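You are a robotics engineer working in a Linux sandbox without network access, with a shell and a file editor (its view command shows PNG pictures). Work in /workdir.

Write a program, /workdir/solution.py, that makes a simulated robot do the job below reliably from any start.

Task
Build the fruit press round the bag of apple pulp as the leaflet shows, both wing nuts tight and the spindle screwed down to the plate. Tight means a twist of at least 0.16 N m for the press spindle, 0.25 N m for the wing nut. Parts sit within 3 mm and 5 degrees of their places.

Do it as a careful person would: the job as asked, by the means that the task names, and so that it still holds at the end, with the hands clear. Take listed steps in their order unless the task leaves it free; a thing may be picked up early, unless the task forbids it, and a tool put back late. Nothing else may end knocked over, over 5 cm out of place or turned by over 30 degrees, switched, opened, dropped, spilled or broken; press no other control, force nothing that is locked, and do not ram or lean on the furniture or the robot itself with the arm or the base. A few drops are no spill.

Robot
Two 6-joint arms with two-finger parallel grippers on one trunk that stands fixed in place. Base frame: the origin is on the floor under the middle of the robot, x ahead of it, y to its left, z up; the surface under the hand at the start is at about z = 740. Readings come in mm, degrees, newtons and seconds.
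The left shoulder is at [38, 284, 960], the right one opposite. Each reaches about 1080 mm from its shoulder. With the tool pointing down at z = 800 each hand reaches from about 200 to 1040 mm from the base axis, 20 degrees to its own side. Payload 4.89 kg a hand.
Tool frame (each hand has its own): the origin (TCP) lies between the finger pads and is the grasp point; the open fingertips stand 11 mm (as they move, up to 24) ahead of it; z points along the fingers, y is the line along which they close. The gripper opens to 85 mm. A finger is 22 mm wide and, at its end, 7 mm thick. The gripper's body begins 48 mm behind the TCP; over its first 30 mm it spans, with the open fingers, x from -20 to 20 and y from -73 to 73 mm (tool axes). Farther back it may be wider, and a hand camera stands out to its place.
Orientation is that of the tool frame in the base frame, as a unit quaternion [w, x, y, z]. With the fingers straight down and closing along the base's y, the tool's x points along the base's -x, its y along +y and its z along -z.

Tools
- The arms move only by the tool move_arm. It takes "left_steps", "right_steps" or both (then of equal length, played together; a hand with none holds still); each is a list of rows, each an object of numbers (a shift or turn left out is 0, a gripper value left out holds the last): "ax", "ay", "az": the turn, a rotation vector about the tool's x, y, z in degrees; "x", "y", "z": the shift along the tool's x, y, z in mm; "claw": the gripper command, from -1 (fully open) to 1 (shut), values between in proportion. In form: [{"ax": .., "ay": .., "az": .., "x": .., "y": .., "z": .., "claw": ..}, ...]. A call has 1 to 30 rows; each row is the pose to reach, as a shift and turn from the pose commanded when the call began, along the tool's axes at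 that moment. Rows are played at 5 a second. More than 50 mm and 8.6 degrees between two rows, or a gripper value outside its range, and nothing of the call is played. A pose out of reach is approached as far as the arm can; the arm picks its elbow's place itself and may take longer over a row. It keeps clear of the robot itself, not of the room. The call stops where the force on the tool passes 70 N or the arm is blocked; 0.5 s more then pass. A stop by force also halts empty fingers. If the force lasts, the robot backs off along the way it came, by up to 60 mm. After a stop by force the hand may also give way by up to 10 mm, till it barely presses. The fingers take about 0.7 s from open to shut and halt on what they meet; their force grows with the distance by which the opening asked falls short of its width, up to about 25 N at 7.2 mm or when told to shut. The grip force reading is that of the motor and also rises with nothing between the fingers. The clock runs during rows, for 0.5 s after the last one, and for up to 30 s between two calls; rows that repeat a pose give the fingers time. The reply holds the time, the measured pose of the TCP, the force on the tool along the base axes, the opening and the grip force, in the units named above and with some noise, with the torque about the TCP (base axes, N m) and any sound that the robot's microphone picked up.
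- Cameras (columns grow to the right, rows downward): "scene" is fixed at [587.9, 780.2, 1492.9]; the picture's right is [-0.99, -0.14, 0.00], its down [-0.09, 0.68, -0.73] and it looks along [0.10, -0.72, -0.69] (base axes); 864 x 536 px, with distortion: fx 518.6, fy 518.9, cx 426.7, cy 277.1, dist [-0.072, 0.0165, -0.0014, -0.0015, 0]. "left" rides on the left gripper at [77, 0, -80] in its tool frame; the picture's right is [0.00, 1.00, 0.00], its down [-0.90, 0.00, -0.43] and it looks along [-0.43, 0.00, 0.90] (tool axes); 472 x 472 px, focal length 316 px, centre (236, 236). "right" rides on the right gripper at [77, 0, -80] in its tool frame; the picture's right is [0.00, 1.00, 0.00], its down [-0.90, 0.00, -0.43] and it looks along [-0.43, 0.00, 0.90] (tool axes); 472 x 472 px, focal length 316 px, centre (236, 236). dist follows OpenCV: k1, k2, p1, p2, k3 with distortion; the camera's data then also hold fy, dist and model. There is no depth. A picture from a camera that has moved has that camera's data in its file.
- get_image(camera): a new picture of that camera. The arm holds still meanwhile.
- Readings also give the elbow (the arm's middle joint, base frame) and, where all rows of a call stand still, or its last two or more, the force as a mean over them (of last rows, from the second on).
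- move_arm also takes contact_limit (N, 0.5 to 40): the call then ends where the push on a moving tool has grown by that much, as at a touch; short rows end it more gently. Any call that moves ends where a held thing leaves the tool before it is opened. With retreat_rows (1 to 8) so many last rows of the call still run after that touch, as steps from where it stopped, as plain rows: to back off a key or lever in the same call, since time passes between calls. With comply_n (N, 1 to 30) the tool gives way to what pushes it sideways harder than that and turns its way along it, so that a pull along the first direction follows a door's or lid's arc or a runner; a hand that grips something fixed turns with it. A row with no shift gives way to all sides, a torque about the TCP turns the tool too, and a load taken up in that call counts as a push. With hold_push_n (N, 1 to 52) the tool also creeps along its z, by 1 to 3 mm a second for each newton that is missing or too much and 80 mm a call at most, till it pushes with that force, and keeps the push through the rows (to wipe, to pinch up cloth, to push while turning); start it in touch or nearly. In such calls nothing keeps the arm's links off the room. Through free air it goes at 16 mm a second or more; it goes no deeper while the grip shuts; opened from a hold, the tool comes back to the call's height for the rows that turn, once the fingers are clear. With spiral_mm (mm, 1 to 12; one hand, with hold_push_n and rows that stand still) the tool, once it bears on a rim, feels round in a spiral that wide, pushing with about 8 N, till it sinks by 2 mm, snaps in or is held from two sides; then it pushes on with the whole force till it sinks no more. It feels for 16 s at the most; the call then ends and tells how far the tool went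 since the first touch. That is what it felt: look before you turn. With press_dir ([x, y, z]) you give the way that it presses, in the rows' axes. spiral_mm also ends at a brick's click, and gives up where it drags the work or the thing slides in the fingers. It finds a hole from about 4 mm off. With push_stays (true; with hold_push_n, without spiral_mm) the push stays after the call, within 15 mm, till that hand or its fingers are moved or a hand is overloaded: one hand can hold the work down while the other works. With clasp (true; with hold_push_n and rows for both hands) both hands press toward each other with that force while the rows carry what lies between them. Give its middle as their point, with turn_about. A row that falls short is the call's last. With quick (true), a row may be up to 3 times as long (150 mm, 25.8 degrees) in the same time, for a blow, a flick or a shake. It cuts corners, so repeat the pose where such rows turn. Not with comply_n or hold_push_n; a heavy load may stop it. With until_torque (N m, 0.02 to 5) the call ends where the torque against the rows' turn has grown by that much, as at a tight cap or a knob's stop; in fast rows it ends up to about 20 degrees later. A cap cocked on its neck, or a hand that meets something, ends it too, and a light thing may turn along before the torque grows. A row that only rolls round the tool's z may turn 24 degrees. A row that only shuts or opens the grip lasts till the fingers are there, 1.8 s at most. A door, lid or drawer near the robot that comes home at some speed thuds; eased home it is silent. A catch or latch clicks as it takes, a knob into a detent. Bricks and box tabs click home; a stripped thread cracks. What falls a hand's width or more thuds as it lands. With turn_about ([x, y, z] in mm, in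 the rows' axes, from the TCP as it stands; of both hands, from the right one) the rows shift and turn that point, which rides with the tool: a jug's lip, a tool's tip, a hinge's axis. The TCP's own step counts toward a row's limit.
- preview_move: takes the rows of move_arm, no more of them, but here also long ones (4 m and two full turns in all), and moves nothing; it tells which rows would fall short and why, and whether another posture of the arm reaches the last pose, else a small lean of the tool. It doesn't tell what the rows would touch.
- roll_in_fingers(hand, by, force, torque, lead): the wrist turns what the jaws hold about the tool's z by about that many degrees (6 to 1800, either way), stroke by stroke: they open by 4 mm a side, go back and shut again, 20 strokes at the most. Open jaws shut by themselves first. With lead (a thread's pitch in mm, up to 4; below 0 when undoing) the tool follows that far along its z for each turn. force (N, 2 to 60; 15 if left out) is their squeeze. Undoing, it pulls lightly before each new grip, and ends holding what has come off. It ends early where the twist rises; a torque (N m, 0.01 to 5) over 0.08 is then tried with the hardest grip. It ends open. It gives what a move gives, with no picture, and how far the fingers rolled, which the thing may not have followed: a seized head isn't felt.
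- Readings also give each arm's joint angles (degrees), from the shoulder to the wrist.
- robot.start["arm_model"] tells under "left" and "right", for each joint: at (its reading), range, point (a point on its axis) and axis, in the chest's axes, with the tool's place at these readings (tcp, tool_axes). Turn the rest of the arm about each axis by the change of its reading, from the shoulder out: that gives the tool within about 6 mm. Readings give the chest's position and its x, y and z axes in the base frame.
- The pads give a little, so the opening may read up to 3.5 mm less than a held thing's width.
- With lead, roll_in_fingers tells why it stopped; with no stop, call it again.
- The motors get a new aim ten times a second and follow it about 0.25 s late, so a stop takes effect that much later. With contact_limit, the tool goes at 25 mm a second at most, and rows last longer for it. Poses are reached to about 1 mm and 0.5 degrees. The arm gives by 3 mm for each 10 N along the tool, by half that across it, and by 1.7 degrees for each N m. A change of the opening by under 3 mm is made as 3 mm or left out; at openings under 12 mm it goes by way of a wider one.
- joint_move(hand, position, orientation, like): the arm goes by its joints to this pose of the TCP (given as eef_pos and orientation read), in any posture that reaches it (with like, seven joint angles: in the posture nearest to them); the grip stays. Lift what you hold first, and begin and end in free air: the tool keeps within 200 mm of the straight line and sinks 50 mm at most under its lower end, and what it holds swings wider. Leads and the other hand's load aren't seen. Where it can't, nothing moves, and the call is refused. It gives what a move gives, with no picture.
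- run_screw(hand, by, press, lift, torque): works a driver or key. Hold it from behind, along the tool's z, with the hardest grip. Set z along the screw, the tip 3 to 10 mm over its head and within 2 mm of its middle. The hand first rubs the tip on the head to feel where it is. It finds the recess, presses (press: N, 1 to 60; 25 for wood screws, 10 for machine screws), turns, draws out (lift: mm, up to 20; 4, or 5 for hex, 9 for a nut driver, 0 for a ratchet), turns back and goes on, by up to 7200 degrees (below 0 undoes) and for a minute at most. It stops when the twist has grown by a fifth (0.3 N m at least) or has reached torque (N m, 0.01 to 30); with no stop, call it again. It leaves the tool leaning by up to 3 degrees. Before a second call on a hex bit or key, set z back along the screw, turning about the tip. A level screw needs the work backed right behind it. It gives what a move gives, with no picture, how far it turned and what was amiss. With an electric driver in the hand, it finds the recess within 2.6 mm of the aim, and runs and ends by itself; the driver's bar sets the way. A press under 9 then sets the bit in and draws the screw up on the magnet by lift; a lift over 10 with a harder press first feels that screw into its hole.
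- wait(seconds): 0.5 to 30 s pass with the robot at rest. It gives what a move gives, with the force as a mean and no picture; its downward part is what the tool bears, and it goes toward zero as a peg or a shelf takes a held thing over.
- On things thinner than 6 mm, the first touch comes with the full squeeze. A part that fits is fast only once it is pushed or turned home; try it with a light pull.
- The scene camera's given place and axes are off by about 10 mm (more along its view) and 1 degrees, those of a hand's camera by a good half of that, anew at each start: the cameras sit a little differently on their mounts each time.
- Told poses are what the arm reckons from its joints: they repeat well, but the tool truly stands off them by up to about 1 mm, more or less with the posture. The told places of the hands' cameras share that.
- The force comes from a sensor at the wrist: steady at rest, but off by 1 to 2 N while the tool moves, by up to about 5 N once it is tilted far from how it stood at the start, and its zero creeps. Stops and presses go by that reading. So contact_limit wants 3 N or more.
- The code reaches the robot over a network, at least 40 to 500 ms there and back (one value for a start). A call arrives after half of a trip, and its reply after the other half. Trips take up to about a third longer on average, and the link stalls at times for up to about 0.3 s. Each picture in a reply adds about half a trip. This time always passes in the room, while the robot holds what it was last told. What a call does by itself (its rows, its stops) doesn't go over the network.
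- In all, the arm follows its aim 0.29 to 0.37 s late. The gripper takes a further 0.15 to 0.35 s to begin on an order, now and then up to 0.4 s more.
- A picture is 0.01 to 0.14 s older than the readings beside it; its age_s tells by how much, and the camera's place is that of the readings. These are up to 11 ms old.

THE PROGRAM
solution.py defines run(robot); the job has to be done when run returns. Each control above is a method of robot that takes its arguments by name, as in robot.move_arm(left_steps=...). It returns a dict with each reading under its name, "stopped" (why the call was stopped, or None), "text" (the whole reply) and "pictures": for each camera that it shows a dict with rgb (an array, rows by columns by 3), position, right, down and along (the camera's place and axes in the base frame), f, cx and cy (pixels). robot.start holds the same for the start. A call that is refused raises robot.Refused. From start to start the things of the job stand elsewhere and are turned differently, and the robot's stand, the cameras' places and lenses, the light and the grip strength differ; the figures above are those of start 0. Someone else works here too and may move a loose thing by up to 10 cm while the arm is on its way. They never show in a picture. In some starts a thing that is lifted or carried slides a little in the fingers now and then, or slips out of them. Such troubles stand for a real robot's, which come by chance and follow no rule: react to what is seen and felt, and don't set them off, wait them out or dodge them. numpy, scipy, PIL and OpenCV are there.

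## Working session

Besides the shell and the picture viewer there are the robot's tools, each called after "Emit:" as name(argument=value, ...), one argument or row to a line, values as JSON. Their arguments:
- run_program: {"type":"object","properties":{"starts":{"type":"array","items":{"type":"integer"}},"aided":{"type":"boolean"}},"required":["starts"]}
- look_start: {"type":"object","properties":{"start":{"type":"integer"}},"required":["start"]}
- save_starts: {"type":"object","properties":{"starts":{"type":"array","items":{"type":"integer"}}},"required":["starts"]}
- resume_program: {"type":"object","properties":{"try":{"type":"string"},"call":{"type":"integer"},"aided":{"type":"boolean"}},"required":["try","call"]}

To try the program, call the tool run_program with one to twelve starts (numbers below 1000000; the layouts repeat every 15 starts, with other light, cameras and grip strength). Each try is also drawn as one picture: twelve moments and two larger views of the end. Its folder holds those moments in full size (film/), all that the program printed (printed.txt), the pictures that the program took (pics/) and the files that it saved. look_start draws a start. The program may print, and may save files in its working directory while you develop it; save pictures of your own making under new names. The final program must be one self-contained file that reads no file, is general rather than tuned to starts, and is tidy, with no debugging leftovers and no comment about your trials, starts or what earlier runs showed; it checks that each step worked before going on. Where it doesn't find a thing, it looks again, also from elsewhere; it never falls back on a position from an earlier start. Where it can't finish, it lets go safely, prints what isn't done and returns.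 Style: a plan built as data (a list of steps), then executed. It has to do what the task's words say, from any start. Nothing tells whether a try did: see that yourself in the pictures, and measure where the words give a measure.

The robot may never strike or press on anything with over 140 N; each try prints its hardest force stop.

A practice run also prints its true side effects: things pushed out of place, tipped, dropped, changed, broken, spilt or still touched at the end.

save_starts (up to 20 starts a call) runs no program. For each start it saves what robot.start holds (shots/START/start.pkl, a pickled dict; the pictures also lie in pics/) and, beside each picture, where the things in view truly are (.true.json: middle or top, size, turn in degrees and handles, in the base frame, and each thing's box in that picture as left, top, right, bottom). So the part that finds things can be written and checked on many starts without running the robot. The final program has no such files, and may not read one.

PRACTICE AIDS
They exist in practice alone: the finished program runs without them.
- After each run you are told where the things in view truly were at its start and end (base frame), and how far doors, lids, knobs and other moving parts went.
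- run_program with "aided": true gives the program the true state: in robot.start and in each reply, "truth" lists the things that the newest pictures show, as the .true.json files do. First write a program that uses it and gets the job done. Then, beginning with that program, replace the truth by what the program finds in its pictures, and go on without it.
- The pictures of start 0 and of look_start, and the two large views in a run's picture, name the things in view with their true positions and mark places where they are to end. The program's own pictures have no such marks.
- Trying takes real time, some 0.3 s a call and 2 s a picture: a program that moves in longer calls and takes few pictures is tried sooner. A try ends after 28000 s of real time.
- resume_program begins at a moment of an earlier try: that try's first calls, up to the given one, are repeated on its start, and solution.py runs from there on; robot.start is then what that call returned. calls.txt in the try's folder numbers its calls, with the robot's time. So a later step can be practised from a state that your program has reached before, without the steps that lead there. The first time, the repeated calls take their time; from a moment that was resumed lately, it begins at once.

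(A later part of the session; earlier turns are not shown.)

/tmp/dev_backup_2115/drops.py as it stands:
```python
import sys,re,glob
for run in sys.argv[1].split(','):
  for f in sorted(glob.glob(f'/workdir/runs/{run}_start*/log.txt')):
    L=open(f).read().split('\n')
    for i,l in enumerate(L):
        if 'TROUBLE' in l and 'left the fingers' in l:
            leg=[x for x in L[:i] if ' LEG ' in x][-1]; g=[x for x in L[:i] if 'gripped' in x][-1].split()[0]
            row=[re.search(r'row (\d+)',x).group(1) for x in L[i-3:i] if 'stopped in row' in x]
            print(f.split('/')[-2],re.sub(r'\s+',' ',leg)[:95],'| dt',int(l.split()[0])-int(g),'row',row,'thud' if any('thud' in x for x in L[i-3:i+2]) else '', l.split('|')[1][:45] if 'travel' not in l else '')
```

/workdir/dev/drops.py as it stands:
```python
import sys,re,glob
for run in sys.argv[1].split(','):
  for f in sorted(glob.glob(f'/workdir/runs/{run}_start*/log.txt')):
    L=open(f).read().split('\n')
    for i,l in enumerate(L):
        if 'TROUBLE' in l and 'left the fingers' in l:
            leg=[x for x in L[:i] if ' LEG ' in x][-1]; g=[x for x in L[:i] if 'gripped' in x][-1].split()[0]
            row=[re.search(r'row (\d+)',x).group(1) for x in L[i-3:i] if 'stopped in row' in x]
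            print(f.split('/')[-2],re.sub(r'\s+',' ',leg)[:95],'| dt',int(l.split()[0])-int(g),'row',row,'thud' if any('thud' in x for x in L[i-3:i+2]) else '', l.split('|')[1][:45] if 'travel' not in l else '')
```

Emit:
run_program(
  starts=[16,19,21,23,27,13,17,20,24,25,26,14],
  aided=true,
)

```text
start 16: the program ran to its end; ended at 1716 s after 893 calls; force stops 0; side effects: none; picture: runs/026_start16/film.png
truly, at the start (base frame, mm): press pan middle [849.0, 59.0, 834.0], turned -60.0 degrees; stave middle [820.0, 321.0, 786.0], turned -35.0 degrees; stave middle [831.0, 251.0, 745.0], turned -100.0 degrees; stave middle [640.0, 340.0, 786.0], turned 24.0 degrees; stave middle [776.0, 466.0, 786.0], turned 17.0 degrees; stave middle [680.0, 181.0, 786.0], turned -115.0 degrees; stave middle [948.0, 280.0, 786.0], turned 140.0 degrees; stave middle [714.0, 495.0, 786.0], turned -151.0 degrees; stave middle [833.0, 370.0, 786.0], turned 35.0 degrees; muslin pulp bag middle [781.0, -185.0, 778.0], turned -9.0 degrees; steel hoop middle [977.0, 418.0, 748.0], turned -39.0 degrees; pressing plate middle [958.0, -160.0, 762.0], turned -80.0 degrees; cross beam middle [648.0, -142.0, 751.0], turned 77.0 degrees; wing nut middle [732.0, -391.0, 750.0], turned 5.0 degrees; wing nut middle [914.0, -293.0, 750.0], turned 81.0 degrees; press spindle middle [985.0, -351.0, 794.0], turned -79.0 degrees
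truly, at the end (base frame, mm): press pan middle [760.0, 47.0, 834.0], turned -54.0 degrees; stave middle [814.0, 26.0, 836.0], turned -122.0 degrees; stave middle [781.0, 2.0, 836.0], turned 14.0 degrees; stave middle [756.0, 105.0, 836.0], turned 13.0 degrees; stave middle [717.0, 41.0, 836.0], turned 103.0 degrees; stave middle [741.0, 8.0, 836.0], turned 148.0 degrees; steel hoop middle [769.0, 53.0, 877.0], turned 176.0 degrees; pressing plate middle [769.0, 53.0, 878.0], turned -61.0 degrees; cross beam middle [769.0, 53.0, 916.0], turned -54.0 degrees; wing nut middle [710.0, 134.0, 931.0], turned 126.0 degrees; wing nut middle [827.0, -28.0, 931.0], turned 106.0 degrees; press spindle middle [769.0, 53.0, 949.0], turned 14.0 degrees
Trouble at 'bring the pan within reach': the press is not where it was
Trouble at 'bring the pan within reach': the press is not where it was
The press is built.

start 19: the program ran to its end; ended at 1319 s after 705 calls; force stops 0; side effects: none; picture: runs/026_start19/film.png
truly, at the start (base frame, mm): press pan middle [901.0, 65.0, 834.0], turned 92.0 degrees; stave middle [783.0, 533.0, 786.0], turned 151.0 degrees; stave middle [931.0, 249.0, 786.0], turned -97.0 degrees; stave middle [707.0, 449.0, 786.0], turned -141.0 degrees; stave middle [764.0, -49.0, 786.0], turned -2.0 degrees; stave middle [647.0, 451.0, 786.0], turned 70.0 degrees; stave middle [653.0, 244.0, 745.0], turned -59.0 degrees; stave middle [763.0, 322.0, 794.0], turned 89.0 degrees; stave middle [645.0, 148.0, 786.0], turned -127.0 degrees; muslin pulp bag middle [822.0, -162.0, 778.0], turned 9.0 degrees; steel hoop middle [936.0, 464.0, 748.0], turned 88.0 degrees; pressing plate middle [973.0, -224.0, 762.0], turned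 25.0 degrees; cross beam middle [736.0, -400.0, 751.0], turned -73.0 degrees; wing nut middle [768.0, 83.0, 750.0], turned 76.0 degrees; wing nut middle [686.0, -14.0, 750.0], turned -107.0 degrees; press spindle middle [869.0, -374.0, 794.0], turned -80.0 degrees
truly, at the end (base frame, mm): press pan middle [823.0, 118.0, 834.0], turned 93.0 degrees; stave middle [860.0, 140.0, 836.0], turned -64.0 degrees; stave middle [762.0, 135.0, 836.0], turned 71.0 degrees; stave middle [830.0, 167.0, 836.0], turned 160.0 degrees; stave middle [789.0, 165.0, 836.0], turned -154.0 degrees; muslin pulp bag middle [812.0, 117.0, 823.0], turned -87.0 degrees; steel hoop middle [813.0, 117.0, 877.0], turned -43.0 degrees; pressing plate middle [813.0, 117.0, 878.0], turned 57.0 degrees; cross beam middle [812.0, 117.0, 916.0], turned 94.0 degrees; wing nut middle [806.0, 217.0, 931.0], turned 104.0 degrees; wing nut middle [818.0, 17.0, 931.0], turned -103.0 degrees; press spindle middle [812.0, 117.0, 949.0], turned 73.0 degrees
The press is built.

start 21: the program ran to its end; ended at 1662 s after 852 calls; force stops 0; side effects: none; picture: runs/026_start21/film.png
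truly, at the start (base frame, mm): press pan middle [700.0, -23.0, 834.0], turned -77.0 degrees; stave middle [657.0, 476.0, 786.0], turned 173.0 degrees; stave middle [632.0, 214.0, 786.0], turned -98.0 degrees; stave middle [867.0, 22.0, 786.0], turned -114.0 degrees; stave middle [831.0, 198.0, 786.0], turned 49.0 degrees; stave middle [647.0, 335.0, 786.0], turned -102.0 degrees; stave middle [849.0, 396.0, 786.0], turned -78.0 degrees; stave middle [1014.0, 196.0, 786.0], turned 100.0 degrees; stave middle [892.0, 132.0, 786.0], turned -164.0 degrees; muslin pulp bag middle [780.0, -265.0, 778.0], turned -1.0 degrees; steel hoop middle [1010.0, 314.0, 748.0], turned 116.0 degrees; pressing plate middle [976.0, 34.0, 762.0], turned 18.0 degrees; cross beam middle [657.0, -340.0, 751.0], turned -87.0 degrees; wing nut middle [1057.0, -370.0, 750.0], turned -6.0 degrees; wing nut middle [782.0, -376.0, 750.0], turned 10.0 degrees; press spindle middle [901.0, -304.0, 794.0], turned -94.0 degrees
truly, at the end (base frame, mm): press pan middle [751.0, -52.0, 834.0], turned -76.0 degrees; stave middle [815.0, -56.0, 836.0], turned 82.0 degrees; stave middle [804.0, -17.0, 836.0], turned -53.0 degrees; stave middle [770.0, 4.0, 836.0], turned 172.0 degrees; stave middle [730.0, -6.0, 836.0], turned -143.0 degrees; stave middle [755.0, -101.0, 836.0], turned 172.0 degrees; steel hoop middle [762.0, -48.0, 877.0], turned -47.0 degrees; pressing plate middle [764.0, -48.0, 878.0], turned 3.0 degrees; cross beam middle [761.0, -50.0, 916.0], turned -76.0 degrees; wing nut middle [737.0, 48.0, 931.0], turned 144.0 degrees; press spindle middle [901.0, -304.0, 794.0], turned -94.0 degrees
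Trouble at 'put wing nut 2 on its post': the nut has left the fingers
Trouble at 'put wing nut 2 on its post': no nut is to be had
Trouble at 'put wing nut 2 on its post': no nut is to be had
Trouble at 'put wing nut 2 on its post': no nut is to be had
Trouble at 'put wing nut 2 on its post': the press is not where it was
Trouble at 'put wing nut 2 on its post': the press is not where it was
Trouble at 'put wing nut 2 on its post': the press is not where it was
Not done from: put wing nut 2 on its post

start 23: the program ran to its end; ended at 1773 s after 827 calls; force stops 0; side effects: none; picture: runs/026_start23/film.png
truly, at the start (base frame, mm): press pan middle [839.0, -27.0, 834.0], turned 91.0 degrees; stave middle [922.0, 190.0, 786.0], turned 108.0 degrees; stave middle [737.0, 431.0, 786.0], turned -173.0 degrees; stave middle [709.0, 93.0, 786.0], turned 92.0 degrees; stave middle [645.0, 197.0, 786.0], turned -107.0 degrees; stave middle [683.0, 11.0, 786.0], turned -68.0 degrees; stave middle [858.0, 156.0, 786.0], turned 129.0 degrees; stave middle [693.0, 405.0, 786.0], turned 93.0 degrees; stave middle [811.0, -223.0, 786.0], turned -55.0 degrees; muslin pulp bag middle [787.0, -318.0, 778.0], turned 3.0 degrees; steel hoop middle [942.0, 294.0, 748.0], turned 83.0 degrees; pressing plate middle [942.0, -226.0, 762.0], turned -51.0 degrees; cross beam middle [660.0, -379.0, 751.0], turned -81.0 degrees; wing nut middle [770.0, -477.0, 750.0], turned -106.0 degrees; wing nut middle [1043.0, -425.0, 750.0], turned 171.0 degrees; press spindle middle [912.0, -427.0, 794.0], turned -104.0 degrees
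truly, at the end (base frame, mm): press pan middle [759.0, -6.0, 834.0], turned 95.0 degrees; stave middle [773.0, -54.0, 836.0], turned 27.0 degrees; stave middle [795.0, 17.0, 836.0], turned 117.0 degrees; stave middle [765.0, 43.0, 836.0], turned -18.0 degrees; stave middle [733.0, -58.0, 836.0], turned 162.0 degrees; stave middle [698.0, 9.0, 836.0], turned -107.0 degrees; stave middle [724.0, 40.0, 836.0], turned 27.0 degrees; stave middle [702.0, -32.0, 836.0], turned 117.0 degrees; muslin pulp bag middle [748.0, -7.0, 823.0], turned 95.0 degrees; steel hoop middle [749.0, -6.0, 877.0], turned -61.0 degrees; pressing plate middle [749.0, -6.0, 878.0], turned -32.0 degrees; cross beam middle [749.0, -6.0, 916.0], turned -85.0 degrees; wing nut middle [757.0, -107.0, 931.0], turned -45.0 degrees; wing nut middle [740.0, 92.0, 931.0], turned 122.0 degrees; press spindle middle [749.0, -6.0, 949.0], turned -65.0 degrees
Trouble at 'put the bag in the pan': the press is not where it was
The press is built.

start 27: the program ran to its end; ended at 1678 s after 814 calls; force stops 0; side effects: none; picture: runs/026_start27/film.png
truly, at the start (base frame, mm): press pan middle [907.0, 105.0, 834.0], turned -3.0 degrees; stave middle [660.0, 221.0, 786.0], turned 43.0 degrees; stave middle [724.0, 626.0, 786.0], turned 19.0 degrees; stave middle [671.0, 117.0, 786.0], turned -70.0 degrees; stave middle [926.0, 275.0, 786.0], turned 125.0 degrees; stave middle [637.0, 361.0, 786.0], turned 123.0 degrees; stave middle [800.0, 274.0, 786.0], turned -168.0 degrees; stave middle [750.0, 217.0, 786.0], turned 40.0 degrees; stave middle [682.0, 280.0, 786.0], turned -120.0 degrees; muslin pulp bag middle [840.0, -79.0, 778.0], turned 0.0 degrees; steel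 hoop middle [973.0, 533.0, 748.0], turned -22.0 degrees; pressing plate middle [764.0, -235.0, 762.0], turned 108.0 degrees; cross beam middle [645.0, -232.0, 751.0], turned 96.0 degrees; wing nut middle [1030.0, -166.0, 750.0], turned -153.0 degrees; wing nut middle [739.0, -91.0, 750.0], turned -107.0 degrees; press spindle middle [901.0, -211.0, 794.0], turned -64.0 degrees
truly, at the end (base frame, mm): press pan middle [816.0, 114.0, 834.0], turned 39.0 degrees; stave middle [759.0, 107.0, 836.0], turned -73.0 degrees; stave middle [860.0, 137.0, 836.0], turned -73.0 degrees; stave middle [794.0, 173.0, 836.0], turned -164.0 degrees; stave middle [763.0, 147.0, 836.0], turned -118.0 degrees; stave middle [834.0, 169.0, 836.0], turned -29.0 degrees; stave middle [825.0, 72.0, 836.0], turned -163.0 degrees; muslin pulp bag middle [809.0, 121.0, 823.0], turned -139.0 degrees; steel hoop middle [809.0, 122.0, 877.0], turned -180.0 degrees; pressing plate middle [808.0, 121.0, 878.0], turned -3.0 degrees; cross beam middle [809.0, 121.0, 916.0], turned -141.0 degrees; wing nut middle [887.0, 185.0, 931.0], turned -126.0 degrees; wing nut middle [732.0, 59.0, 931.0], turned -113.0 degrees; press spindle middle [809.0, 121.0, 949.0], turned 69.0 degrees; stave rack middle [730.0, 430.0, 751.0], turned -90.0 degrees
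Trouble at 'put the beam on the posts': the beam has left the fingers
The press is built.

start 13: the program ran to its end; ended at 1460 s after 781 calls; force stops 0; side effects: none; picture: runs/026_start13/film.png
truly, at the start (base frame, mm): press pan middle [815.0, -24.0, 834.0], turned -89.0 degrees; stave middle [830.0, 140.0, 786.0], turned -117.0 degrees; stave middle [919.0, 125.0, 786.0], turned -102.0 degrees; stave middle [682.0, -4.0, 786.0], turned -5.0 degrees; stave middle [645.0, -70.0, 786.0], turned -135.0 degrees; stave middle [620.0, 228.0, 786.0], turned 70.0 degrees; stave middle [633.0, 391.0, 786.0], turned 124.0 degrees; stave middle [629.0, 17.0, 786.0], turned 59.0 degrees; stave middle [671.0, 78.0, 786.0], turned 7.0 degrees; muslin pulp bag middle [777.0, -249.0, 778.0], turned 6.0 degrees; steel hoop middle [884.0, 279.0, 748.0], turned 180.0 degrees; pressing plate middle [918.0, -262.0, 762.0], turned 5.0 degrees; cross beam middle [666.0, -379.0, 751.0], turned -91.0 degrees; wing nut middle [799.0, -363.0, 750.0], turned -33.0 degrees; wing nut middle [759.0, -435.0, 750.0], turned 161.0 degrees; press spindle middle [892.0, -387.0, 794.0], turned -81.0 degrees
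truly, at the end (base frame, mm): press pan middle [760.0, 44.0, 834.0], turned -89.0 degrees; stave middle [722.0, 23.0, 836.0], turned 113.0 degrees; stave middle [751.0, -5.0, 836.0], turned 160.0 degrees; stave middle [819.0, 25.0, 836.0], turned -111.0 degrees; stave middle [720.0, 63.0, 836.0], turned 70.0 degrees; stave middle [792.0, -4.0, 836.0], turned 24.0 degrees; muslin pulp bag middle [771.0, 44.0, 823.0], turned 92.0 degrees; steel hoop middle [770.0, 44.0, 877.0], turned -148.0 degrees; pressing plate middle [770.0, 44.0, 878.0], turned 23.0 degrees; cross beam middle [771.0, 45.0, 916.0], turned -89.0 degrees; wing nut middle [768.0, 144.0, 931.0], turned -105.0 degrees; wing nut middle [773.0, -56.0, 931.0], turned -82.0 degrees; press spindle middle [771.0, 45.0, 949.0], turned 99.0 degrees
The press is built.

start 17: the program ran to its end; ended at 1572 s after 877 calls; force stops 0; side effects: none; picture: runs/026_start17/film.png
truly, at the start (base frame, mm): press pan middle [866.0, 133.0, 834.0], turned -27.0 degrees; stave middle [810.0, 460.0, 750.0], turned -114.0 degrees; stave middle [636.0, 37.0, 786.0], turned -46.0 degrees; stave middle [903.0, 309.0, 786.0], turned -101.0 degrees; stave middle [970.0, 307.0, 786.0], turned 146.0 degrees; stave middle [883.0, 457.0, 745.0], turned -116.0 degrees; stave middle [793.0, 355.0, 786.0], turned 49.0 degrees; stave middle [851.0, 392.0, 786.0], turned -138.0 degrees; stave middle [667.0, 125.0, 786.0], turned 165.0 degrees; muslin pulp bag middle [815.0, -96.0, 778.0], turned -2.0 degrees; steel hoop middle [993.0, 510.0, 748.0], turned 171.0 degrees; pressing plate middle [944.0, -83.0, 762.0], turned -89.0 degrees; cross beam middle [763.0, -336.0, 751.0], turned -145.0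 degrees; wing nut middle [648.0, -143.0, 750.0], turned -123.0 degrees; wing nut middle [681.0, -65.0, 750.0], turned 28.0 degrees; press spindle middle [1048.0, -154.0, 794.0], turned -91.0 degrees
truly, at the end (base frame, mm): press pan middle [769.0, 162.0, 834.0], turned -18.0 degrees; stave middle [807.0, 211.0, 836.0], turned -40.0 degrees; steel hoop middle [773.0, 171.0, 877.0], turned -41.0 degrees; pressing plate middle [773.0, 171.0, 878.0], turned -34.0 degrees; cross beam middle [773.0, 172.0, 916.0], turned -18.0 degrees; wing nut middle [868.0, 141.0, 931.0], turned -101.0 degrees; wing nut middle [677.0, 202.0, 931.0], turned 72.0 degrees; press spindle middle [773.0, 172.0, 949.0], turned 32.0 degrees; stave rack middle [708.0, 432.0, 751.0], turned -87.0 degrees
Trouble at 'bring the pan within reach': the press is not where it was
Trouble at 'put the plate on the bag': the plate is not where it should be
The press is built.

start 20: the program ran to its end; ended at 1393 s after 795 calls; force stops 0; side effects: none; picture: runs/026_start20/film.png
truly, at the start (base frame, mm): press pan middle [815.0, 38.0, 834.0], turned -87.0 degrees; stave middle [647.0, 485.0, 786.0], turned 0.0 degrees; stave middle [906.0, 353.0, 786.0], turned 69.0 degrees; stave middle [843.0, 238.0, 786.0], turned -174.0 degrees; stave middle [800.0, 339.0, 786.0], turned 67.0 degrees; stave middle [861.0, 366.0, 786.0], turned -105.0 degrees; stave middle [849.0, 303.0, 786.0], turned -36.0 degrees; stave middle [992.0, 37.0, 786.0], turned 81.0 degrees; stave middle [647.0, 298.0, 786.0], turned -111.0 degrees; muslin pulp bag middle [819.0, -182.0, 778.0], turned 0.0 degrees; steel hoop middle [947.0, 253.0, 748.0], turned 92.0 degrees; pressing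 plate middle [961.0, -178.0, 762.0], turned 97.0 degrees; cross beam middle [678.0, -299.0, 751.0], turned -88.0 degrees; wing nut middle [808.0, -294.0, 750.0], turned -121.0 degrees; wing nut middle [667.0, 25.0, 750.0], turned 67.0 degrees; press spindle middle [992.0, -284.0, 794.0], turned -91.0 degrees
truly, at the end (base frame, mm): press pan middle [774.0, 59.0, 834.0], turned -86.0 degrees; stave middle [768.0, 10.0, 836.0], turned -19.0 degrees; stave middle [737.0, 36.0, 836.0], turned -64.0 degrees; stave middle [835.0, 43.0, 836.0], turned -109.0 degrees; stave middle [735.0, 77.0, 836.0], turned -109.0 degrees; stave middle [833.0, 83.0, 836.0], turned 116.0 degrees; stave middle [808.0, 12.0, 836.0], turned 26.0 degrees; muslin pulp bag middle [785.0, 60.0, 823.0], turned -85.0 degrees; steel hoop middle [785.0, 59.0, 877.0], turned -39.0 degrees; pressing plate middle [785.0, 60.0, 878.0], turned 116.0 degrees; cross beam middle [785.0, 60.0, 916.0], turned -87.0 degrees; wing nut middle [791.0, -40.0, 931.0], turned -77.0 degrees; wing nut middle [778.0, 160.0, 931.0], turned 63.0 degrees; press spindle middle [785.0, 60.0, 949.0], turned 49.0 degrees
The press is built.

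start 24: the program ran to its end; ended at 1559 s after 879 calls; force stops 0; side effects: none; picture: runs/026_start24/film.png
truly, at the start (base frame, mm): press pan middle [877.0, 238.0, 834.0], turned -178.0 degrees; stave middle [874.0, 681.0, 786.0], turned -34.0 degrees; stave middle [818.0, 585.0, 786.0], turned -111.0 degrees; stave middle [764.0, 270.0, 745.0], turned -115.0 degrees; stave middle [826.0, 670.0, 786.0], turned -165.0 degrees; stave middle [752.0, 714.0, 786.0], turned 49.0 degrees; stave middle [671.0, 330.0, 745.0], turned -31.0 degrees; stave middle [654.0, 733.0, 786.0], turned 91.0 degrees; stave middle [691.0, 728.0, 786.0], turned -58.0 degrees; muslin pulp bag middle [768.0, 25.0, 778.0], turned 19.0 degrees; steel hoop middle [926.0, 439.0, 748.0], turned -172.0 degrees; pressing plate middle [916.0, 20.0, 762.0], turned -90.0 degrees; cross beam middle [751.0, -250.0, 751.0], turned -42.0 degrees; wing nut middle [644.0, -35.0, 750.0], turned 23.0 degrees; wing nut middle [881.0, -193.0, 750.0], turned -91.0 degrees; press spindle middle [951.0, -103.0, 794.0], turned -74.0 degrees
truly, at the end (base frame, mm): press pan middle [802.0, 251.0, 834.0], turned -178.0 degrees; stave middle [783.0, 192.0, 836.0], turned 159.0 degrees; stave middle [754.0, 219.0, 836.0], turned 114.0 degrees; stave middle [824.0, 193.0, 836.0], turned -156.0 degrees; stave middle [850.0, 263.0, 836.0], turned -66.0 degrees; stave middle [752.0, 260.0, 836.0], turned -111.0 degrees; muslin pulp bag middle [802.0, 242.0, 823.0], turned 2.0 degrees; steel hoop middle [802.0, 242.0, 877.0], turned -127.0 degrees; pressing plate middle [801.0, 242.0, 878.0], turned -88.0 degrees; cross beam middle [803.0, 242.0, 916.0], turned 2.0 degrees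; wing nut middle [902.0, 244.0, 931.0], turned -82.0 degrees; wing nut middle [702.0, 238.0, 931.0], turned -94.0 degrees; press spindle middle [803.0, 242.0, 949.0], turned 28.0 degrees; stave rack middle [731.0, 483.0, 751.0], turned -95.0 degrees; short divider middle [680.0, -814.0, 766.0], turned -90.0 degrees
Trouble at 'put wing nut 1 on its post': the nut is not where it should be
Trouble at 'put wing nut 2 on its post': the nut has left the fingers
The press is built.

start 25: the program ran to its end; ended at 1649 s after 858 calls; force stops 0; side effects: none; picture: runs/026_start25/film.png
truly, at the start (base frame, mm): press pan middle [918.0, 164.0, 834.0], turned 109.0 degrees; stave middle [737.0, 277.0, 786.0], turned -11.0 degrees; stave middle [694.0, 470.0, 786.0], turned 166.0 degrees; stave middle [692.0, 334.0, 786.0], turned -16.0 degrees; stave middle [736.0, 214.0, 786.0], turned 119.0 degrees; stave middle [799.0, 591.0, 786.0], turned 149.0 degrees; stave middle [680.0, 395.0, 786.0], turned 80.0 degrees; stave middle [892.0, 445.0, 745.0], turned 99.0 degrees; stave middle [873.0, 336.0, 786.0], turned -135.0 degrees; muslin pulp bag middle [909.0, -72.0, 778.0], turned 10.0 degrees; steel hoop middle [940.0, 540.0, 748.0], turned 140.0 degrees; pressing plate middle [716.0, 62.0, 762.0], turned -83.0 degrees; cross beam middle [788.0, -172.0, 751.0], turned -90.0 degrees; wing nut middle [983.0, -197.0, 750.0], turned -114.0 degrees; wing nut middle [717.0, -62.0, 750.0], turned 81.0 degrees; press spindle middle [871.0, -267.0, 794.0], turned -116.0 degrees
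truly, at the end (base frame, mm): press pan middle [836.0, 197.0, 834.0], turned 110.0 degrees; stave middle [865.0, 229.0, 836.0], turned -48.0 degrees; stave middle [862.0, 155.0, 836.0], turned 42.0 degrees; stave middle [773.0, 196.0, 836.0], turned -93.0 degrees; stave middle [829.0, 246.0, 836.0], turned 177.0 degrees; stave middle [790.0, 233.0, 836.0], turned 42.0 degrees; steel hoop middle [826.0, 193.0, 877.0], turned 174.0 degrees; pressing plate middle [825.0, 194.0, 878.0], turned -93.0 degrees; cross beam middle [826.0, 193.0, 916.0], turned 110.0 degrees; wing nut middle [792.0, 288.0, 931.0], turned -62.0 degrees; wing nut middle [860.0, 99.0, 931.0], turned -103.0 degrees; press spindle middle [826.0, 193.0, 949.0], turned 28.0 degrees; stave rack middle [780.0, 430.0, 751.0], turned -90.0 degrees
Trouble at 'put the bag in the pan': the bag is not where it should be
Trouble at 'put wing nut 1 on its post': the nut has left the fingers
The press is built.

start 26: the program ran to its end; ended at 1774 s after 860 calls; force stops 0; side effects: none; picture: runs/026_start26/film.png
truly, at the start (base frame, mm): press pan middle [799.0, 128.0, 834.0], turned 80.0 degrees; stave middle [872.0, 375.0, 786.0], turned -112.0 degrees; stave middle [644.0, 397.0, 786.0], turned -107.0 degrees; stave middle [778.0, 622.0, 786.0], turned 39.0 degrees; stave middle [836.0, 544.0, 786.0], turned 39.0 degrees; stave middle [914.0, 327.0, 786.0], turned -132.0 degrees; stave middle [670.0, 621.0, 786.0], turned -151.0 degrees; stave middle [859.0, 292.0, 786.0], turned -143.0 degrees; stave middle [648.0, 126.0, 786.0], turned 50.0 degrees; muslin pulp bag middle [796.0, -120.0, 778.0], turned 5.0 degrees; steel hoop middle [1066.0, 403.0, 748.0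], turned 101.0 degrees; pressing plate middle [975.0, -91.0, 762.0], turned -114.0 degrees; cross beam middle [670.0, -200.0, 751.0], turned -77.0 degrees; wing nut middle [968.0, -348.0, 750.0], turned 94.0 degrees; wing nut middle [894.0, -302.0, 750.0], turned 150.0 degrees; press spindle middle [1030.0, -226.0, 794.0], turned -103.0 degrees
truly, at the end (base frame, mm): press pan middle [799.0, 128.0, 834.0], turned 80.0 degrees; stave middle [801.0, 78.0, 836.0], turned -168.0 degrees; stave middle [737.0, 119.0, 836.0], turned -78.0 degrees; stave middle [817.0, 175.0, 836.0], turned 147.0 degrees; stave middle [745.0, 159.0, 836.0], turned 58.0 degrees; stave middle [778.0, 182.0, 836.0], turned 13.0 degrees; muslin pulp bag middle [789.0, 131.0, 823.0], turned -101.0 degrees; steel hoop middle [788.0, 130.0, 877.0], turned 137.0 degrees; pressing plate middle [789.0, 131.0, 878.0], turned -79.0 degrees; cross beam middle [789.0, 129.0, 916.0], turned 80.0 degrees; wing nut middle [806.0, 229.0, 931.0], turned 56.0 degrees; wing nut middle [771.0, 32.0, 931.0], turned 62.0 degrees; press spindle middle [789.0, 129.0, 949.0], turned 39.0 degrees; stave rack middle [730.0, 430.0, 751.0], turned -90.0 degrees
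Trouble at 'put stave 3 in its socket': the stave has left the fingers
Trouble at 'put wing nut 1 on its post': the nut has left the fingers
The press is built.

start 14: the program ran to its end; ended at 1584 s after 893 calls; force stops 0; side effects: none; picture: runs/026_start14/film.png
truly, at the start (base frame, mm): press pan middle [890.0, 124.0, 834.0], turned -83.0 degrees; stave middle [788.0, 422.0, 794.0], turned 101.0 degrees; stave middle [642.0, 249.0, 786.0], turned 138.0 degrees; stave middle [647.0, 173.0, 786.0], turned 170.0 degrees; stave middle [629.0, 454.0, 786.0], turned -145.0 degrees; stave middle [902.0, 539.0, 786.0], turned 114.0 degrees; stave middle [695.0, 359.0, 786.0], turned 43.0 degrees; stave middle [733.0, 10.0, 786.0], turned 91.0 degrees; stave middle [692.0, 590.0, 786.0], turned -45.0 degrees; muslin pulp bag middle [805.0, -85.0, 778.0], turned 0.0 degrees; steel hoop middle [937.0, 393.0, 748.0], turned 99.0 degrees; pressing plate middle [1030.0, -158.0, 762.0], turned -62.0 degrees; cross beam middle [678.0, -189.0, 751.0], turned -101.0 degrees; wing nut middle [804.0, -220.0, 750.0], turned 178.0 degrees; wing nut middle [837.0, -275.0, 750.0], turned 53.0 degrees; press spindle middle [918.0, -212.0, 794.0], turned -91.0 degrees
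truly, at the end (base frame, mm): press pan middle [818.0, 165.0, 834.0], turned -83.0 degrees; stave middle [854.0, 120.0, 836.0], turned -151.0 degrees; stave middle [782.0, 140.0, 836.0], turned -60.0 degrees; stave middle [843.0, 217.0, 836.0], turned -16.0 degrees; stave middle [880.0, 152.0, 836.0], turned 74.0 degrees; stave middle [815.0, 115.0, 836.0], turned 165.0 degrees; steel hoop middle [828.0, 166.0, 877.0], turned -28.0 degrees; pressing plate middle [829.0, 167.0, 878.0], turned -38.0 degrees; cross beam middle [828.0, 166.0, 916.0], turned -84.0 degrees; wing nut middle [817.0, 266.0, 931.0], turned -105.0 degrees; wing nut middle [841.0, 67.0, 931.0], turned 53.0 degrees; press spindle middle [828.0, 166.0, 949.0], turned 23.0 degrees
Trouble at 'put the bag in the pan': the bag has left the fingers
Trouble at 'put the beam on the posts': the beam is not where it should be
The press is built.
```

```bash
cd /workdir
cat dev/lg.py dev/stats.py | cut -c1-200; grep -n "TROUBLE\|SURVEY\|STEP\|LEG\|PULL\|pulled\|TEXT" runs/026_start21/log.txt | tail -52 | cut -c1-220
```

```text
import sys,re
f=sys.argv[1]; a=float(sys.argv[2]) if len(sys.argv)>2 else 0; b=float(sys.argv[3]) if len(sys.argv)>3 else 1e9; mode=sys.argv[4] if len(sys.argv)>4 else 'all'
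for l in open(f'/workdir/runs/{f}/log.txt'):
    try: t=float(l.split()[0])
    except: continue
    if not a<=t<=b: continue
    if mode=='odd':
        m=re.search(r'share ([0-9.]+)',l); e=re.search(r'ERR \[(.*?)\]',l); d=re.search(r' d \[(.*?)\]',l); lo=re.search(r'lowered \[(.*?)\]',l)
        big=lambda x,k: x and max(abs(float(v)) for v in x.group(1).split(','))>k
        if m and float(m.group(1))>.5 and not big(e,2.6) and not big(d,2.5): continue
        if 'STEP' in l or 'gripped' in l or (lo and not big(lo,2.2)) or ('stroke' in l and 'True' in l): continue
        if 'LEG stave' in l and 'tilt 0' in l and 'socket' in l: continue
    print(re.sub(r'\s+',' ',l.replace(', ',',').replace('[','').replace(']','').replace('-0.0','0').replace('0.0,','0,'))[:170].strip())
import sys,re,glob,collections,numpy as np
R=collections.defaultdict(list)
for f in sorted(glob.glob(f'/workdir/runs/{sys.argv[1]}_start*/log.txt')):
    for l in open(f):
        m=re.search(r'#(\d+) (\w+) (\w+) share ([\d.]+) d \[(.*?)\] a \[(.*?)\] ERR \[(.*?)\].* tilt ([\d.]+)/(\d+)',l)
        if m:
            v=lambda k:np.array([float(x) for x in m.group(k).split(',')])
            R[m.group(2),m.group(3)].append((f.split('/')[-2][4:],int(m.group(1)),float(m.group(4)),v(5),v(6),v(7),float(m.group(8)),int(m.group(9))))
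if __name__=='__main__':
    for k,L in sorted(R.items()):
        s=np.array([r[2] for r in L]); e=np.array([r[5] for r in L]); xy=np.linalg.norm(e[:,:2],axis=1)
        print(k,len(L),'share min/10/50',np.percentile(s,[0,10,50]).round(2),'xy 50/90/max',np.percentile(xy,[50,90,100]).round(1),'z mean/sd',e[:,2].mean().round(1),e[:,2].std().round(1))
    if len(sys.argv)>2:
      for k,L in sorted(R.items()):
        for r in L:
            tt=min(r[7],180-r[7])
            if k[0]=='hand' and k[1]!='spindle' and (np.linalg.norm(r[3])>1.8 or (abs(r[4][1])>1.5) or 2<tt<60 or abs(r[5][2])>3): print(k[1],r[0],r[1],r[2],'d',r[3],'a',r[4],'E',r[5],r[6],tt)
61:   276 LEG stave left tilt 0 w 10 [647.1, 334.2, 741.1] -> stave 4 in its socket
76:   322 STEP put stave 5 in its socket call 170 cpu 39
77:   322 LEG stave left tilt 0 w 10 [848.7, 395.3, 740.7] -> stave 5 in its socket
87:   356 STEP put stave 6 in its socket call 187 cpu 40
88:   356 LEG stave left tilt 0 w 10 [657.8, 475.6, 740.9] -> stave 6 in its socket
99:   394 STEP put stave 7 in its socket call 206 cpu 41
100:   394 LEG stave right tilt 15 w 10 [866.4, 20.9, 740.9] -> stave 7 in its socket
110:   433 STEP put stave 8 in its socket call 225 cpu 41
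111:   433 LEG stave left tilt 30 w 10 [1013.0, 195.3, 740.9] -> stave 8 in its socket
121:   477 STEP put the hoop on the staves call 244 cpu 42
122:   477 LEG hoop left tilt 0 w 20 [1009.4, 314.2, 740.0] -> the hoop on the staves
132:   514 STEP put the plate on the bag call 262 cpu 43
133:   514 LEG plate left tilt 24 w 30 [975.9, 34.0, 740.0] -> the plate on the bag
143:   546 STEP put the beam on the posts call 279 cpu 44
144:   546 LEG beam right tilt 0 w 36 [656.7, -340.7, 740.0] -> the beam on the posts
153:   586 STEP put wing nut 1 on its post call 299 cpu 44
154:   586 LEG nut right tilt 0 w 16.5 [781.9, -377.1, 740.0] -> wing nut 1 on its post
166:   627 STEP tighten wing nut 1 on its post call 322 cpu 45
195:   819 STEP put wing nut 2 on its post call 434 cpu 46
196:   819 LEG nut right tilt 24 w 16.5 [1056.4, -370.9, 740.0] -> [840.0, -140.0, 740.0]
201:   849 LEG nut right tilt 0 w 16.5 [840.7, -139.6, 740.0] -> wing nut 2 on its post
231:   946 LEG nut left tilt 0 w 16.5 [733.3, -117.7, 928.0] -> wing nut 2 on its post
234:   964    TEXT stopped in row 4 (left hand): the held thing left the tool; the commanded pose is now the measured one
235:   964 TROUBLE the nut has left the fingers | send < play < move < travel < insert < carry_out < fit
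236:  1048 SURVEY missing [] cpu 60.5 pan(708,-22,801) spi(901,-305,817) nut(1151,-50,749)
237:  1048 STEP put wing nut 2 on its post call 560 cpu 61
238:  1065 PULL left [710.4, -21.3, 740.0] -76.84 -> [830.4, -121.3, 740.0] -76.84 w 9
241:  1089    pulled [-17.4, 16.8, 8.2] 0.4 6.8
242:  1093 TROUBLE no nut is to be had | fit
243:  1174 SURVEY missing [] cpu 76.16 pan(826,-111,801) spi(901,-305,817) nut(1152,-50,750)
244:  1174 STEP put wing nut 2 on its post call 622 cpu 76
245:  1192 PULL left [828.3, -110.0, 740.0] -70.51 -> [788.3, 50.0, 740.0] -70.51 w 26
248:  1219    pulled [6.8, -22.5, 2.5] -0.14 28.1
249:  1223 TROUBLE no nut is to be had | fit
250:  1302 SURVEY missing [] cpu 92.11 pan(789,19,801) spi(901,-305,817) nut(1151,-50,750)
251:  1302 STEP put wing nut 2 on its post call 684 cpu 92
252:  1302 PULL right [792.3, 19.6, 740.0] -72.53 -> [722.3, -130.4, 740.0] -72.53 w 9
255:  1339    TEXT stopped in row 26 (right hand): the held thing left the tool; the commanded pose is now the measured one
256:  1339    pulled [-0.4, -0.8, -0.4] -0.08 0.0
257:  1342 TROUBLE no nut is to be had | fit
258:  1422 SURVEY missing [] cpu 108.63 pan(748,-72,801) spi(901,-305,817) nut(1153,-49,748)
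259:  1422 STEP put wing nut 2 on its post call 744 cpu 109
260:  1445 PULL right [751.2, -71.2, 740.0] -73.15 -> [711.2, -141.2, 740.0] -73.15 w 9
262:  1449 TROUBLE the press is not where it was | look_at_press < measure_press < pull_pan < uncover < fit
263:  1525 SURVEY missing [] cpu 128.85 pan(748,-72,801) spi(901,-305,817) nut(1151,-50,749)
264:  1525 STEP put wing nut 2 on its post call 796 cpu 129
265:  1548 PULL right [751.1, -70.9, 740.0] -72.78 -> [711.1, -140.9, 740.0] -72.78 w 9
267:  1552 TROUBLE the press is not where it was | look_at_press < measure_press < pull_pan < uncover < fit
268:  1629 SURVEY missing [] cpu 149.27 pan(748,-72,801) spi(901,-305,817) nut(1152,-50,749)
269:  1629 STEP put wing nut 2 on its post call 848 cpu 149
270:  1653 PULL right [751.0, -71.0, 740.0] -72.16 -> [711.0, -141.0, 740.0] -72.16 w 9
272:  1657 TROUBLE the press is not where it was | look_at_press < measure_press < pull_pan < uncover < fit
```

View /workdir/runs/026_start21/film.png

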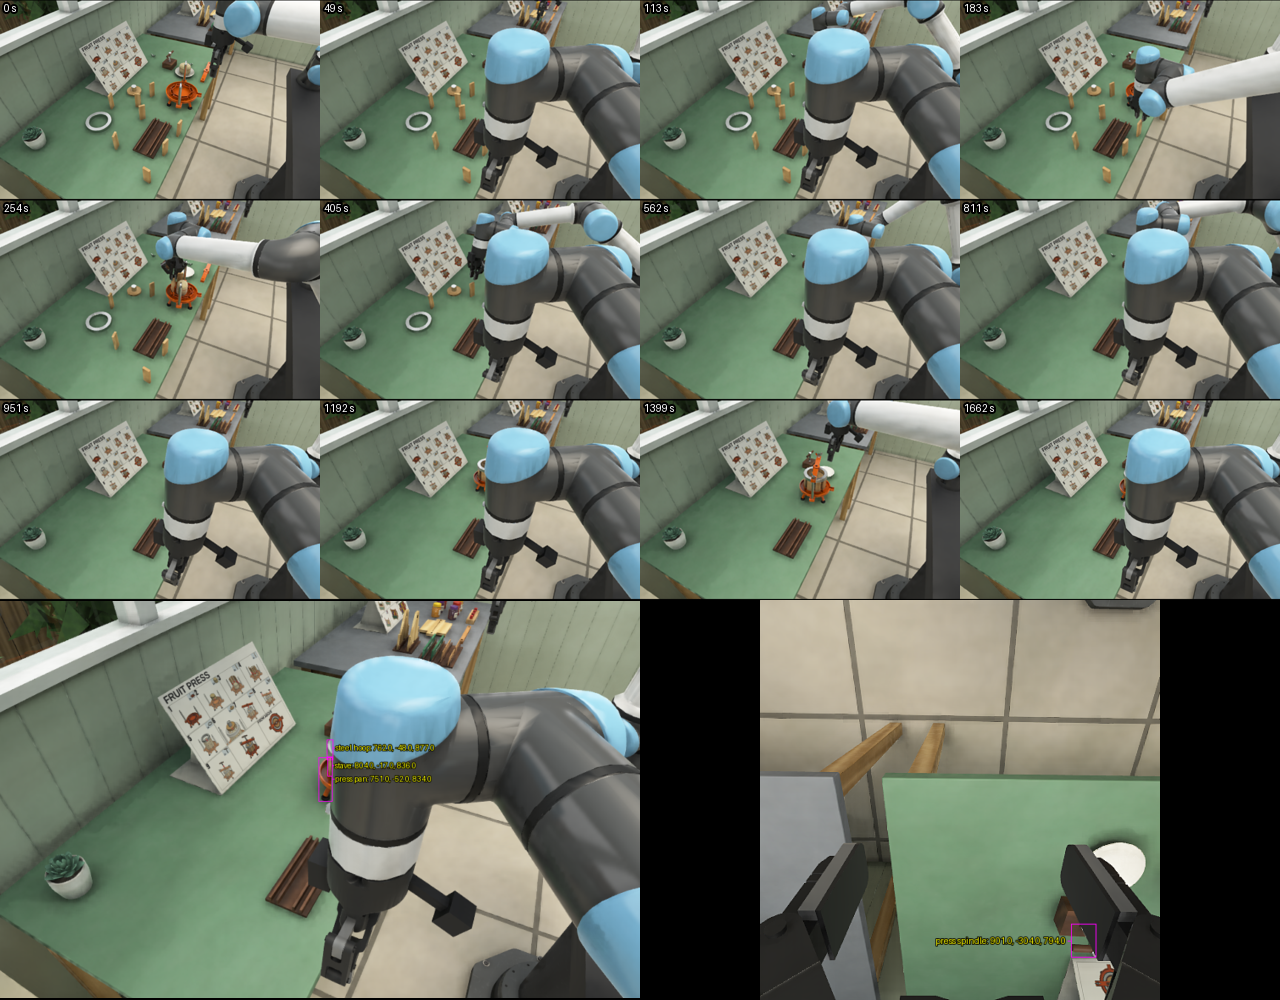

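```bash
cd /workdir; python dev/lg.py 026_start21 819 1050 all; python dev/lg.py 026_start21 1300 1460 all; python dev/drops.py 026 2>&1 | cut -c1-200 | tail -20
```

```text
819 #80 part nut share 0.62 d 0.3,-0.3,0.1 a 0,0,-1.1 ERR 0.2,0.1,-0.4 y-30 tilt 0.0/0
819 tight at -7.4
819 STEP put wing nut 2 on its post call 434 cpu 46
819 LEG nut right tilt 24 w 16.5 1056.4,-370.9,740.0 -> 840,-140,740.0
825 #81 part nut share 0.83 d 0,0,-0.1 a 0,0,-0.1 ERR -0.6,-0.9,-0.1 y-0 tilt 0.0/0
830 gripped 15.1 of 16.5 at 0.2,0.1,0.2 F 0,-1.1,-0.8
841 #82 hand nut share 0.64 d 0.2,-0.1,0.1 a 0.2,0,-0.5 ERR 0.8,0.3,0.2 y-1 tilt 0.1/0
846 lowered 0.6,0.4,-0.2 True F 2.1,-1.2,0.2
849 LEG nut right tilt 0 w 16.5 840.7,-139.6,740.0 -> wing nut 2 on its post
853 #83 part nut share 0.90 d 0,-0.6,0.1 a 0,0,1.0 ERR 0.6,-0.2,0.1 y-1 tilt 0.0/0
858 gripped 16.3 of 16.5 at -0.1,-0.2,-0.1 F 0.3,0.2,-0.4
864 #84 hand nut share 0.79 d 0.2,0.3,0.0 a 0,0,-0.6 ERR -0.1,-0.9,-0.1 y0 tilt 0.1/1
864 #84 press pan share 0.46 d -0.7,0.4,-1.6 a 0,0,0.0 ERR 0.1,-0.7,-1.6 y-0 tilt 0.0/0
867 #85 hand nut share 0.86 d 0,0,0.0 a 0,0,0.0 ERR 0.6,-0.2,0.1 y0 tilt 0.1/1
867 #85 press pan share 0.47 d 0.7,-3.2,0.4 a 0,0,0.0 ERR 0.8,-3.9,0.4 y-0 tilt 0.0/0
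872 lowered 0,0.4,0.7 True F 0.1,-1.0,1.1
879 pull -0.76
880 pull 0.01
881 pull 0.36
883 pull 0.18
884 pull 0.14
892 lowered -0.2,-0.1,0.7 True F 0.5,0.1,1.5
899 pull -1.57
901 pull -0.72
902 pull -0.5
904 pull -0.8
905 pull -0.26
913 lowered 0.4,-0.1,0.9 True F 0.3,-0.6,0.5
920 pull -1.05
921 pull 0.12
923 pull -0.43
924 pull -0.27
926 pull 0.11
933 lowered -0.5,1.5,0.7 True F -0.2,1.8,0.6
940 pull -0.86
942 pull 2.34
946 #86 part nut share 0.85 d 0.1,3.9,0 a 0,0,-0.3 ERR 0.3,-0.7,0 y0 tilt 0.0/0
946 accept? 0.1,3.9 0 0.0 0
946 LEG nut left tilt 0 w 16.5 733.3,-117.7,928.0 -> wing nut 2 on its post
956 #87 part nut share 0.95 d -0.8,-0.4,-0.1 a 0,0,0.0 ERR -0.5,-1.1,-0.1 y0 tilt 0.0/0
962 gripped 16.3 of 16.5 at -0.4,0.5,-0.6 F -1.6,0.8,0
964 TEXT stopped in row 4 (left hand): the held thing left the tool; the commanded pose is now the measured one
964 TROUBLE the nut has left the fingers | send < play < move < travel < insert < carry_out < fit
1048 SURVEY missing cpu 60.5 pan(708,-22,801) spi(901,-305,817) nut(1151,-50,749)
1048 STEP put wing nut 2 on its post call 560 cpu 61
1302 SURVEY missing cpu 92.11 pan(789,19,801) spi(901,-305,817) nut(1151,-50,750)
1302 STEP put wing nut 2 on its post call 684 cpu 92
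1302 PULL right 792.3,19.6,740.0 -72.53 -> 722.3,-130.4,740.0 -72.53 w 9
1322 #162 press pan share 0.61 d 1.1,1.3,-0.1 a 0,0,0.1 ERR 1.6,-0.2,-0.1 y-0 tilt 0.0/0
1333 gripped 7.6 of 9 at 1.2,0.3,-0.5 F -0.9,-0.3,0.7
1339 TEXT stopped in row 26 (right hand): the held thing left the tool; the commanded pose is now the measured one
1339 pulled -0.4,-0.8,-0.4 08 0.0
1342 TROUBLE no nut is to be had | fit
1422 SURVEY missing cpu 108.63 pan(748,-72,801) spi(901,-305,817) nut(1153,-49,748)
1422 STEP put wing nut 2 on its post call 744 cpu 109
1445 PULL right 751.2,-71.2,740.0 -73.15 -> 711.2,-141.2,740.0 -73.15 w 9
1449 #187 press pan share 0.19 d 0.7,-1.7,0.0 a 0,0,0.2 ERR -8.9,-23.9,0.0 y3 tilt 0.0/0
1449 TROUBLE the press is not where it was | look_at_press < measure_press < pull_pan < uncover < fit
026_start14  127 LEG bag left tilt 12 w 57 [805.2, -84.7, 746.2] -> the bag in the pan | dt 4 row ['6']  
026_start21  946 LEG nut left tilt 0 w 16.5 [733.3, -117.7, 928.0] -> wing nut 2 on its post | dt 2 row ['4']  
026_start24  936 LEG nut right tilt 12 w 16.5 [879.5, -192.7, 740.0] -> [870.0, 100.0, 740.0] | dt 3 row ['8']  
026_start25  753 LEG nut left tilt 0 w 16.5 [716.2, -61.6, 740.0] -> wing nut 1 on its post | dt 4 row ['10']  
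026_start26  244 LEG stave left tilt 0 w 10 [913.0, 327.3, 739.7] -> stave 3 in its socket | dt 4 row ['9'] thud 
026_start26  753 LEG nut right tilt 0 w 16.5 [894.1, -301.7, 740.0] -> wing nut 1 on its post | dt 6 row ['14']  
026_start27  585 LEG beam left tilt 0 w 36 [645.5, -231.2, 740.0] -> the beam on the posts | dt 4 row ['8']  
```

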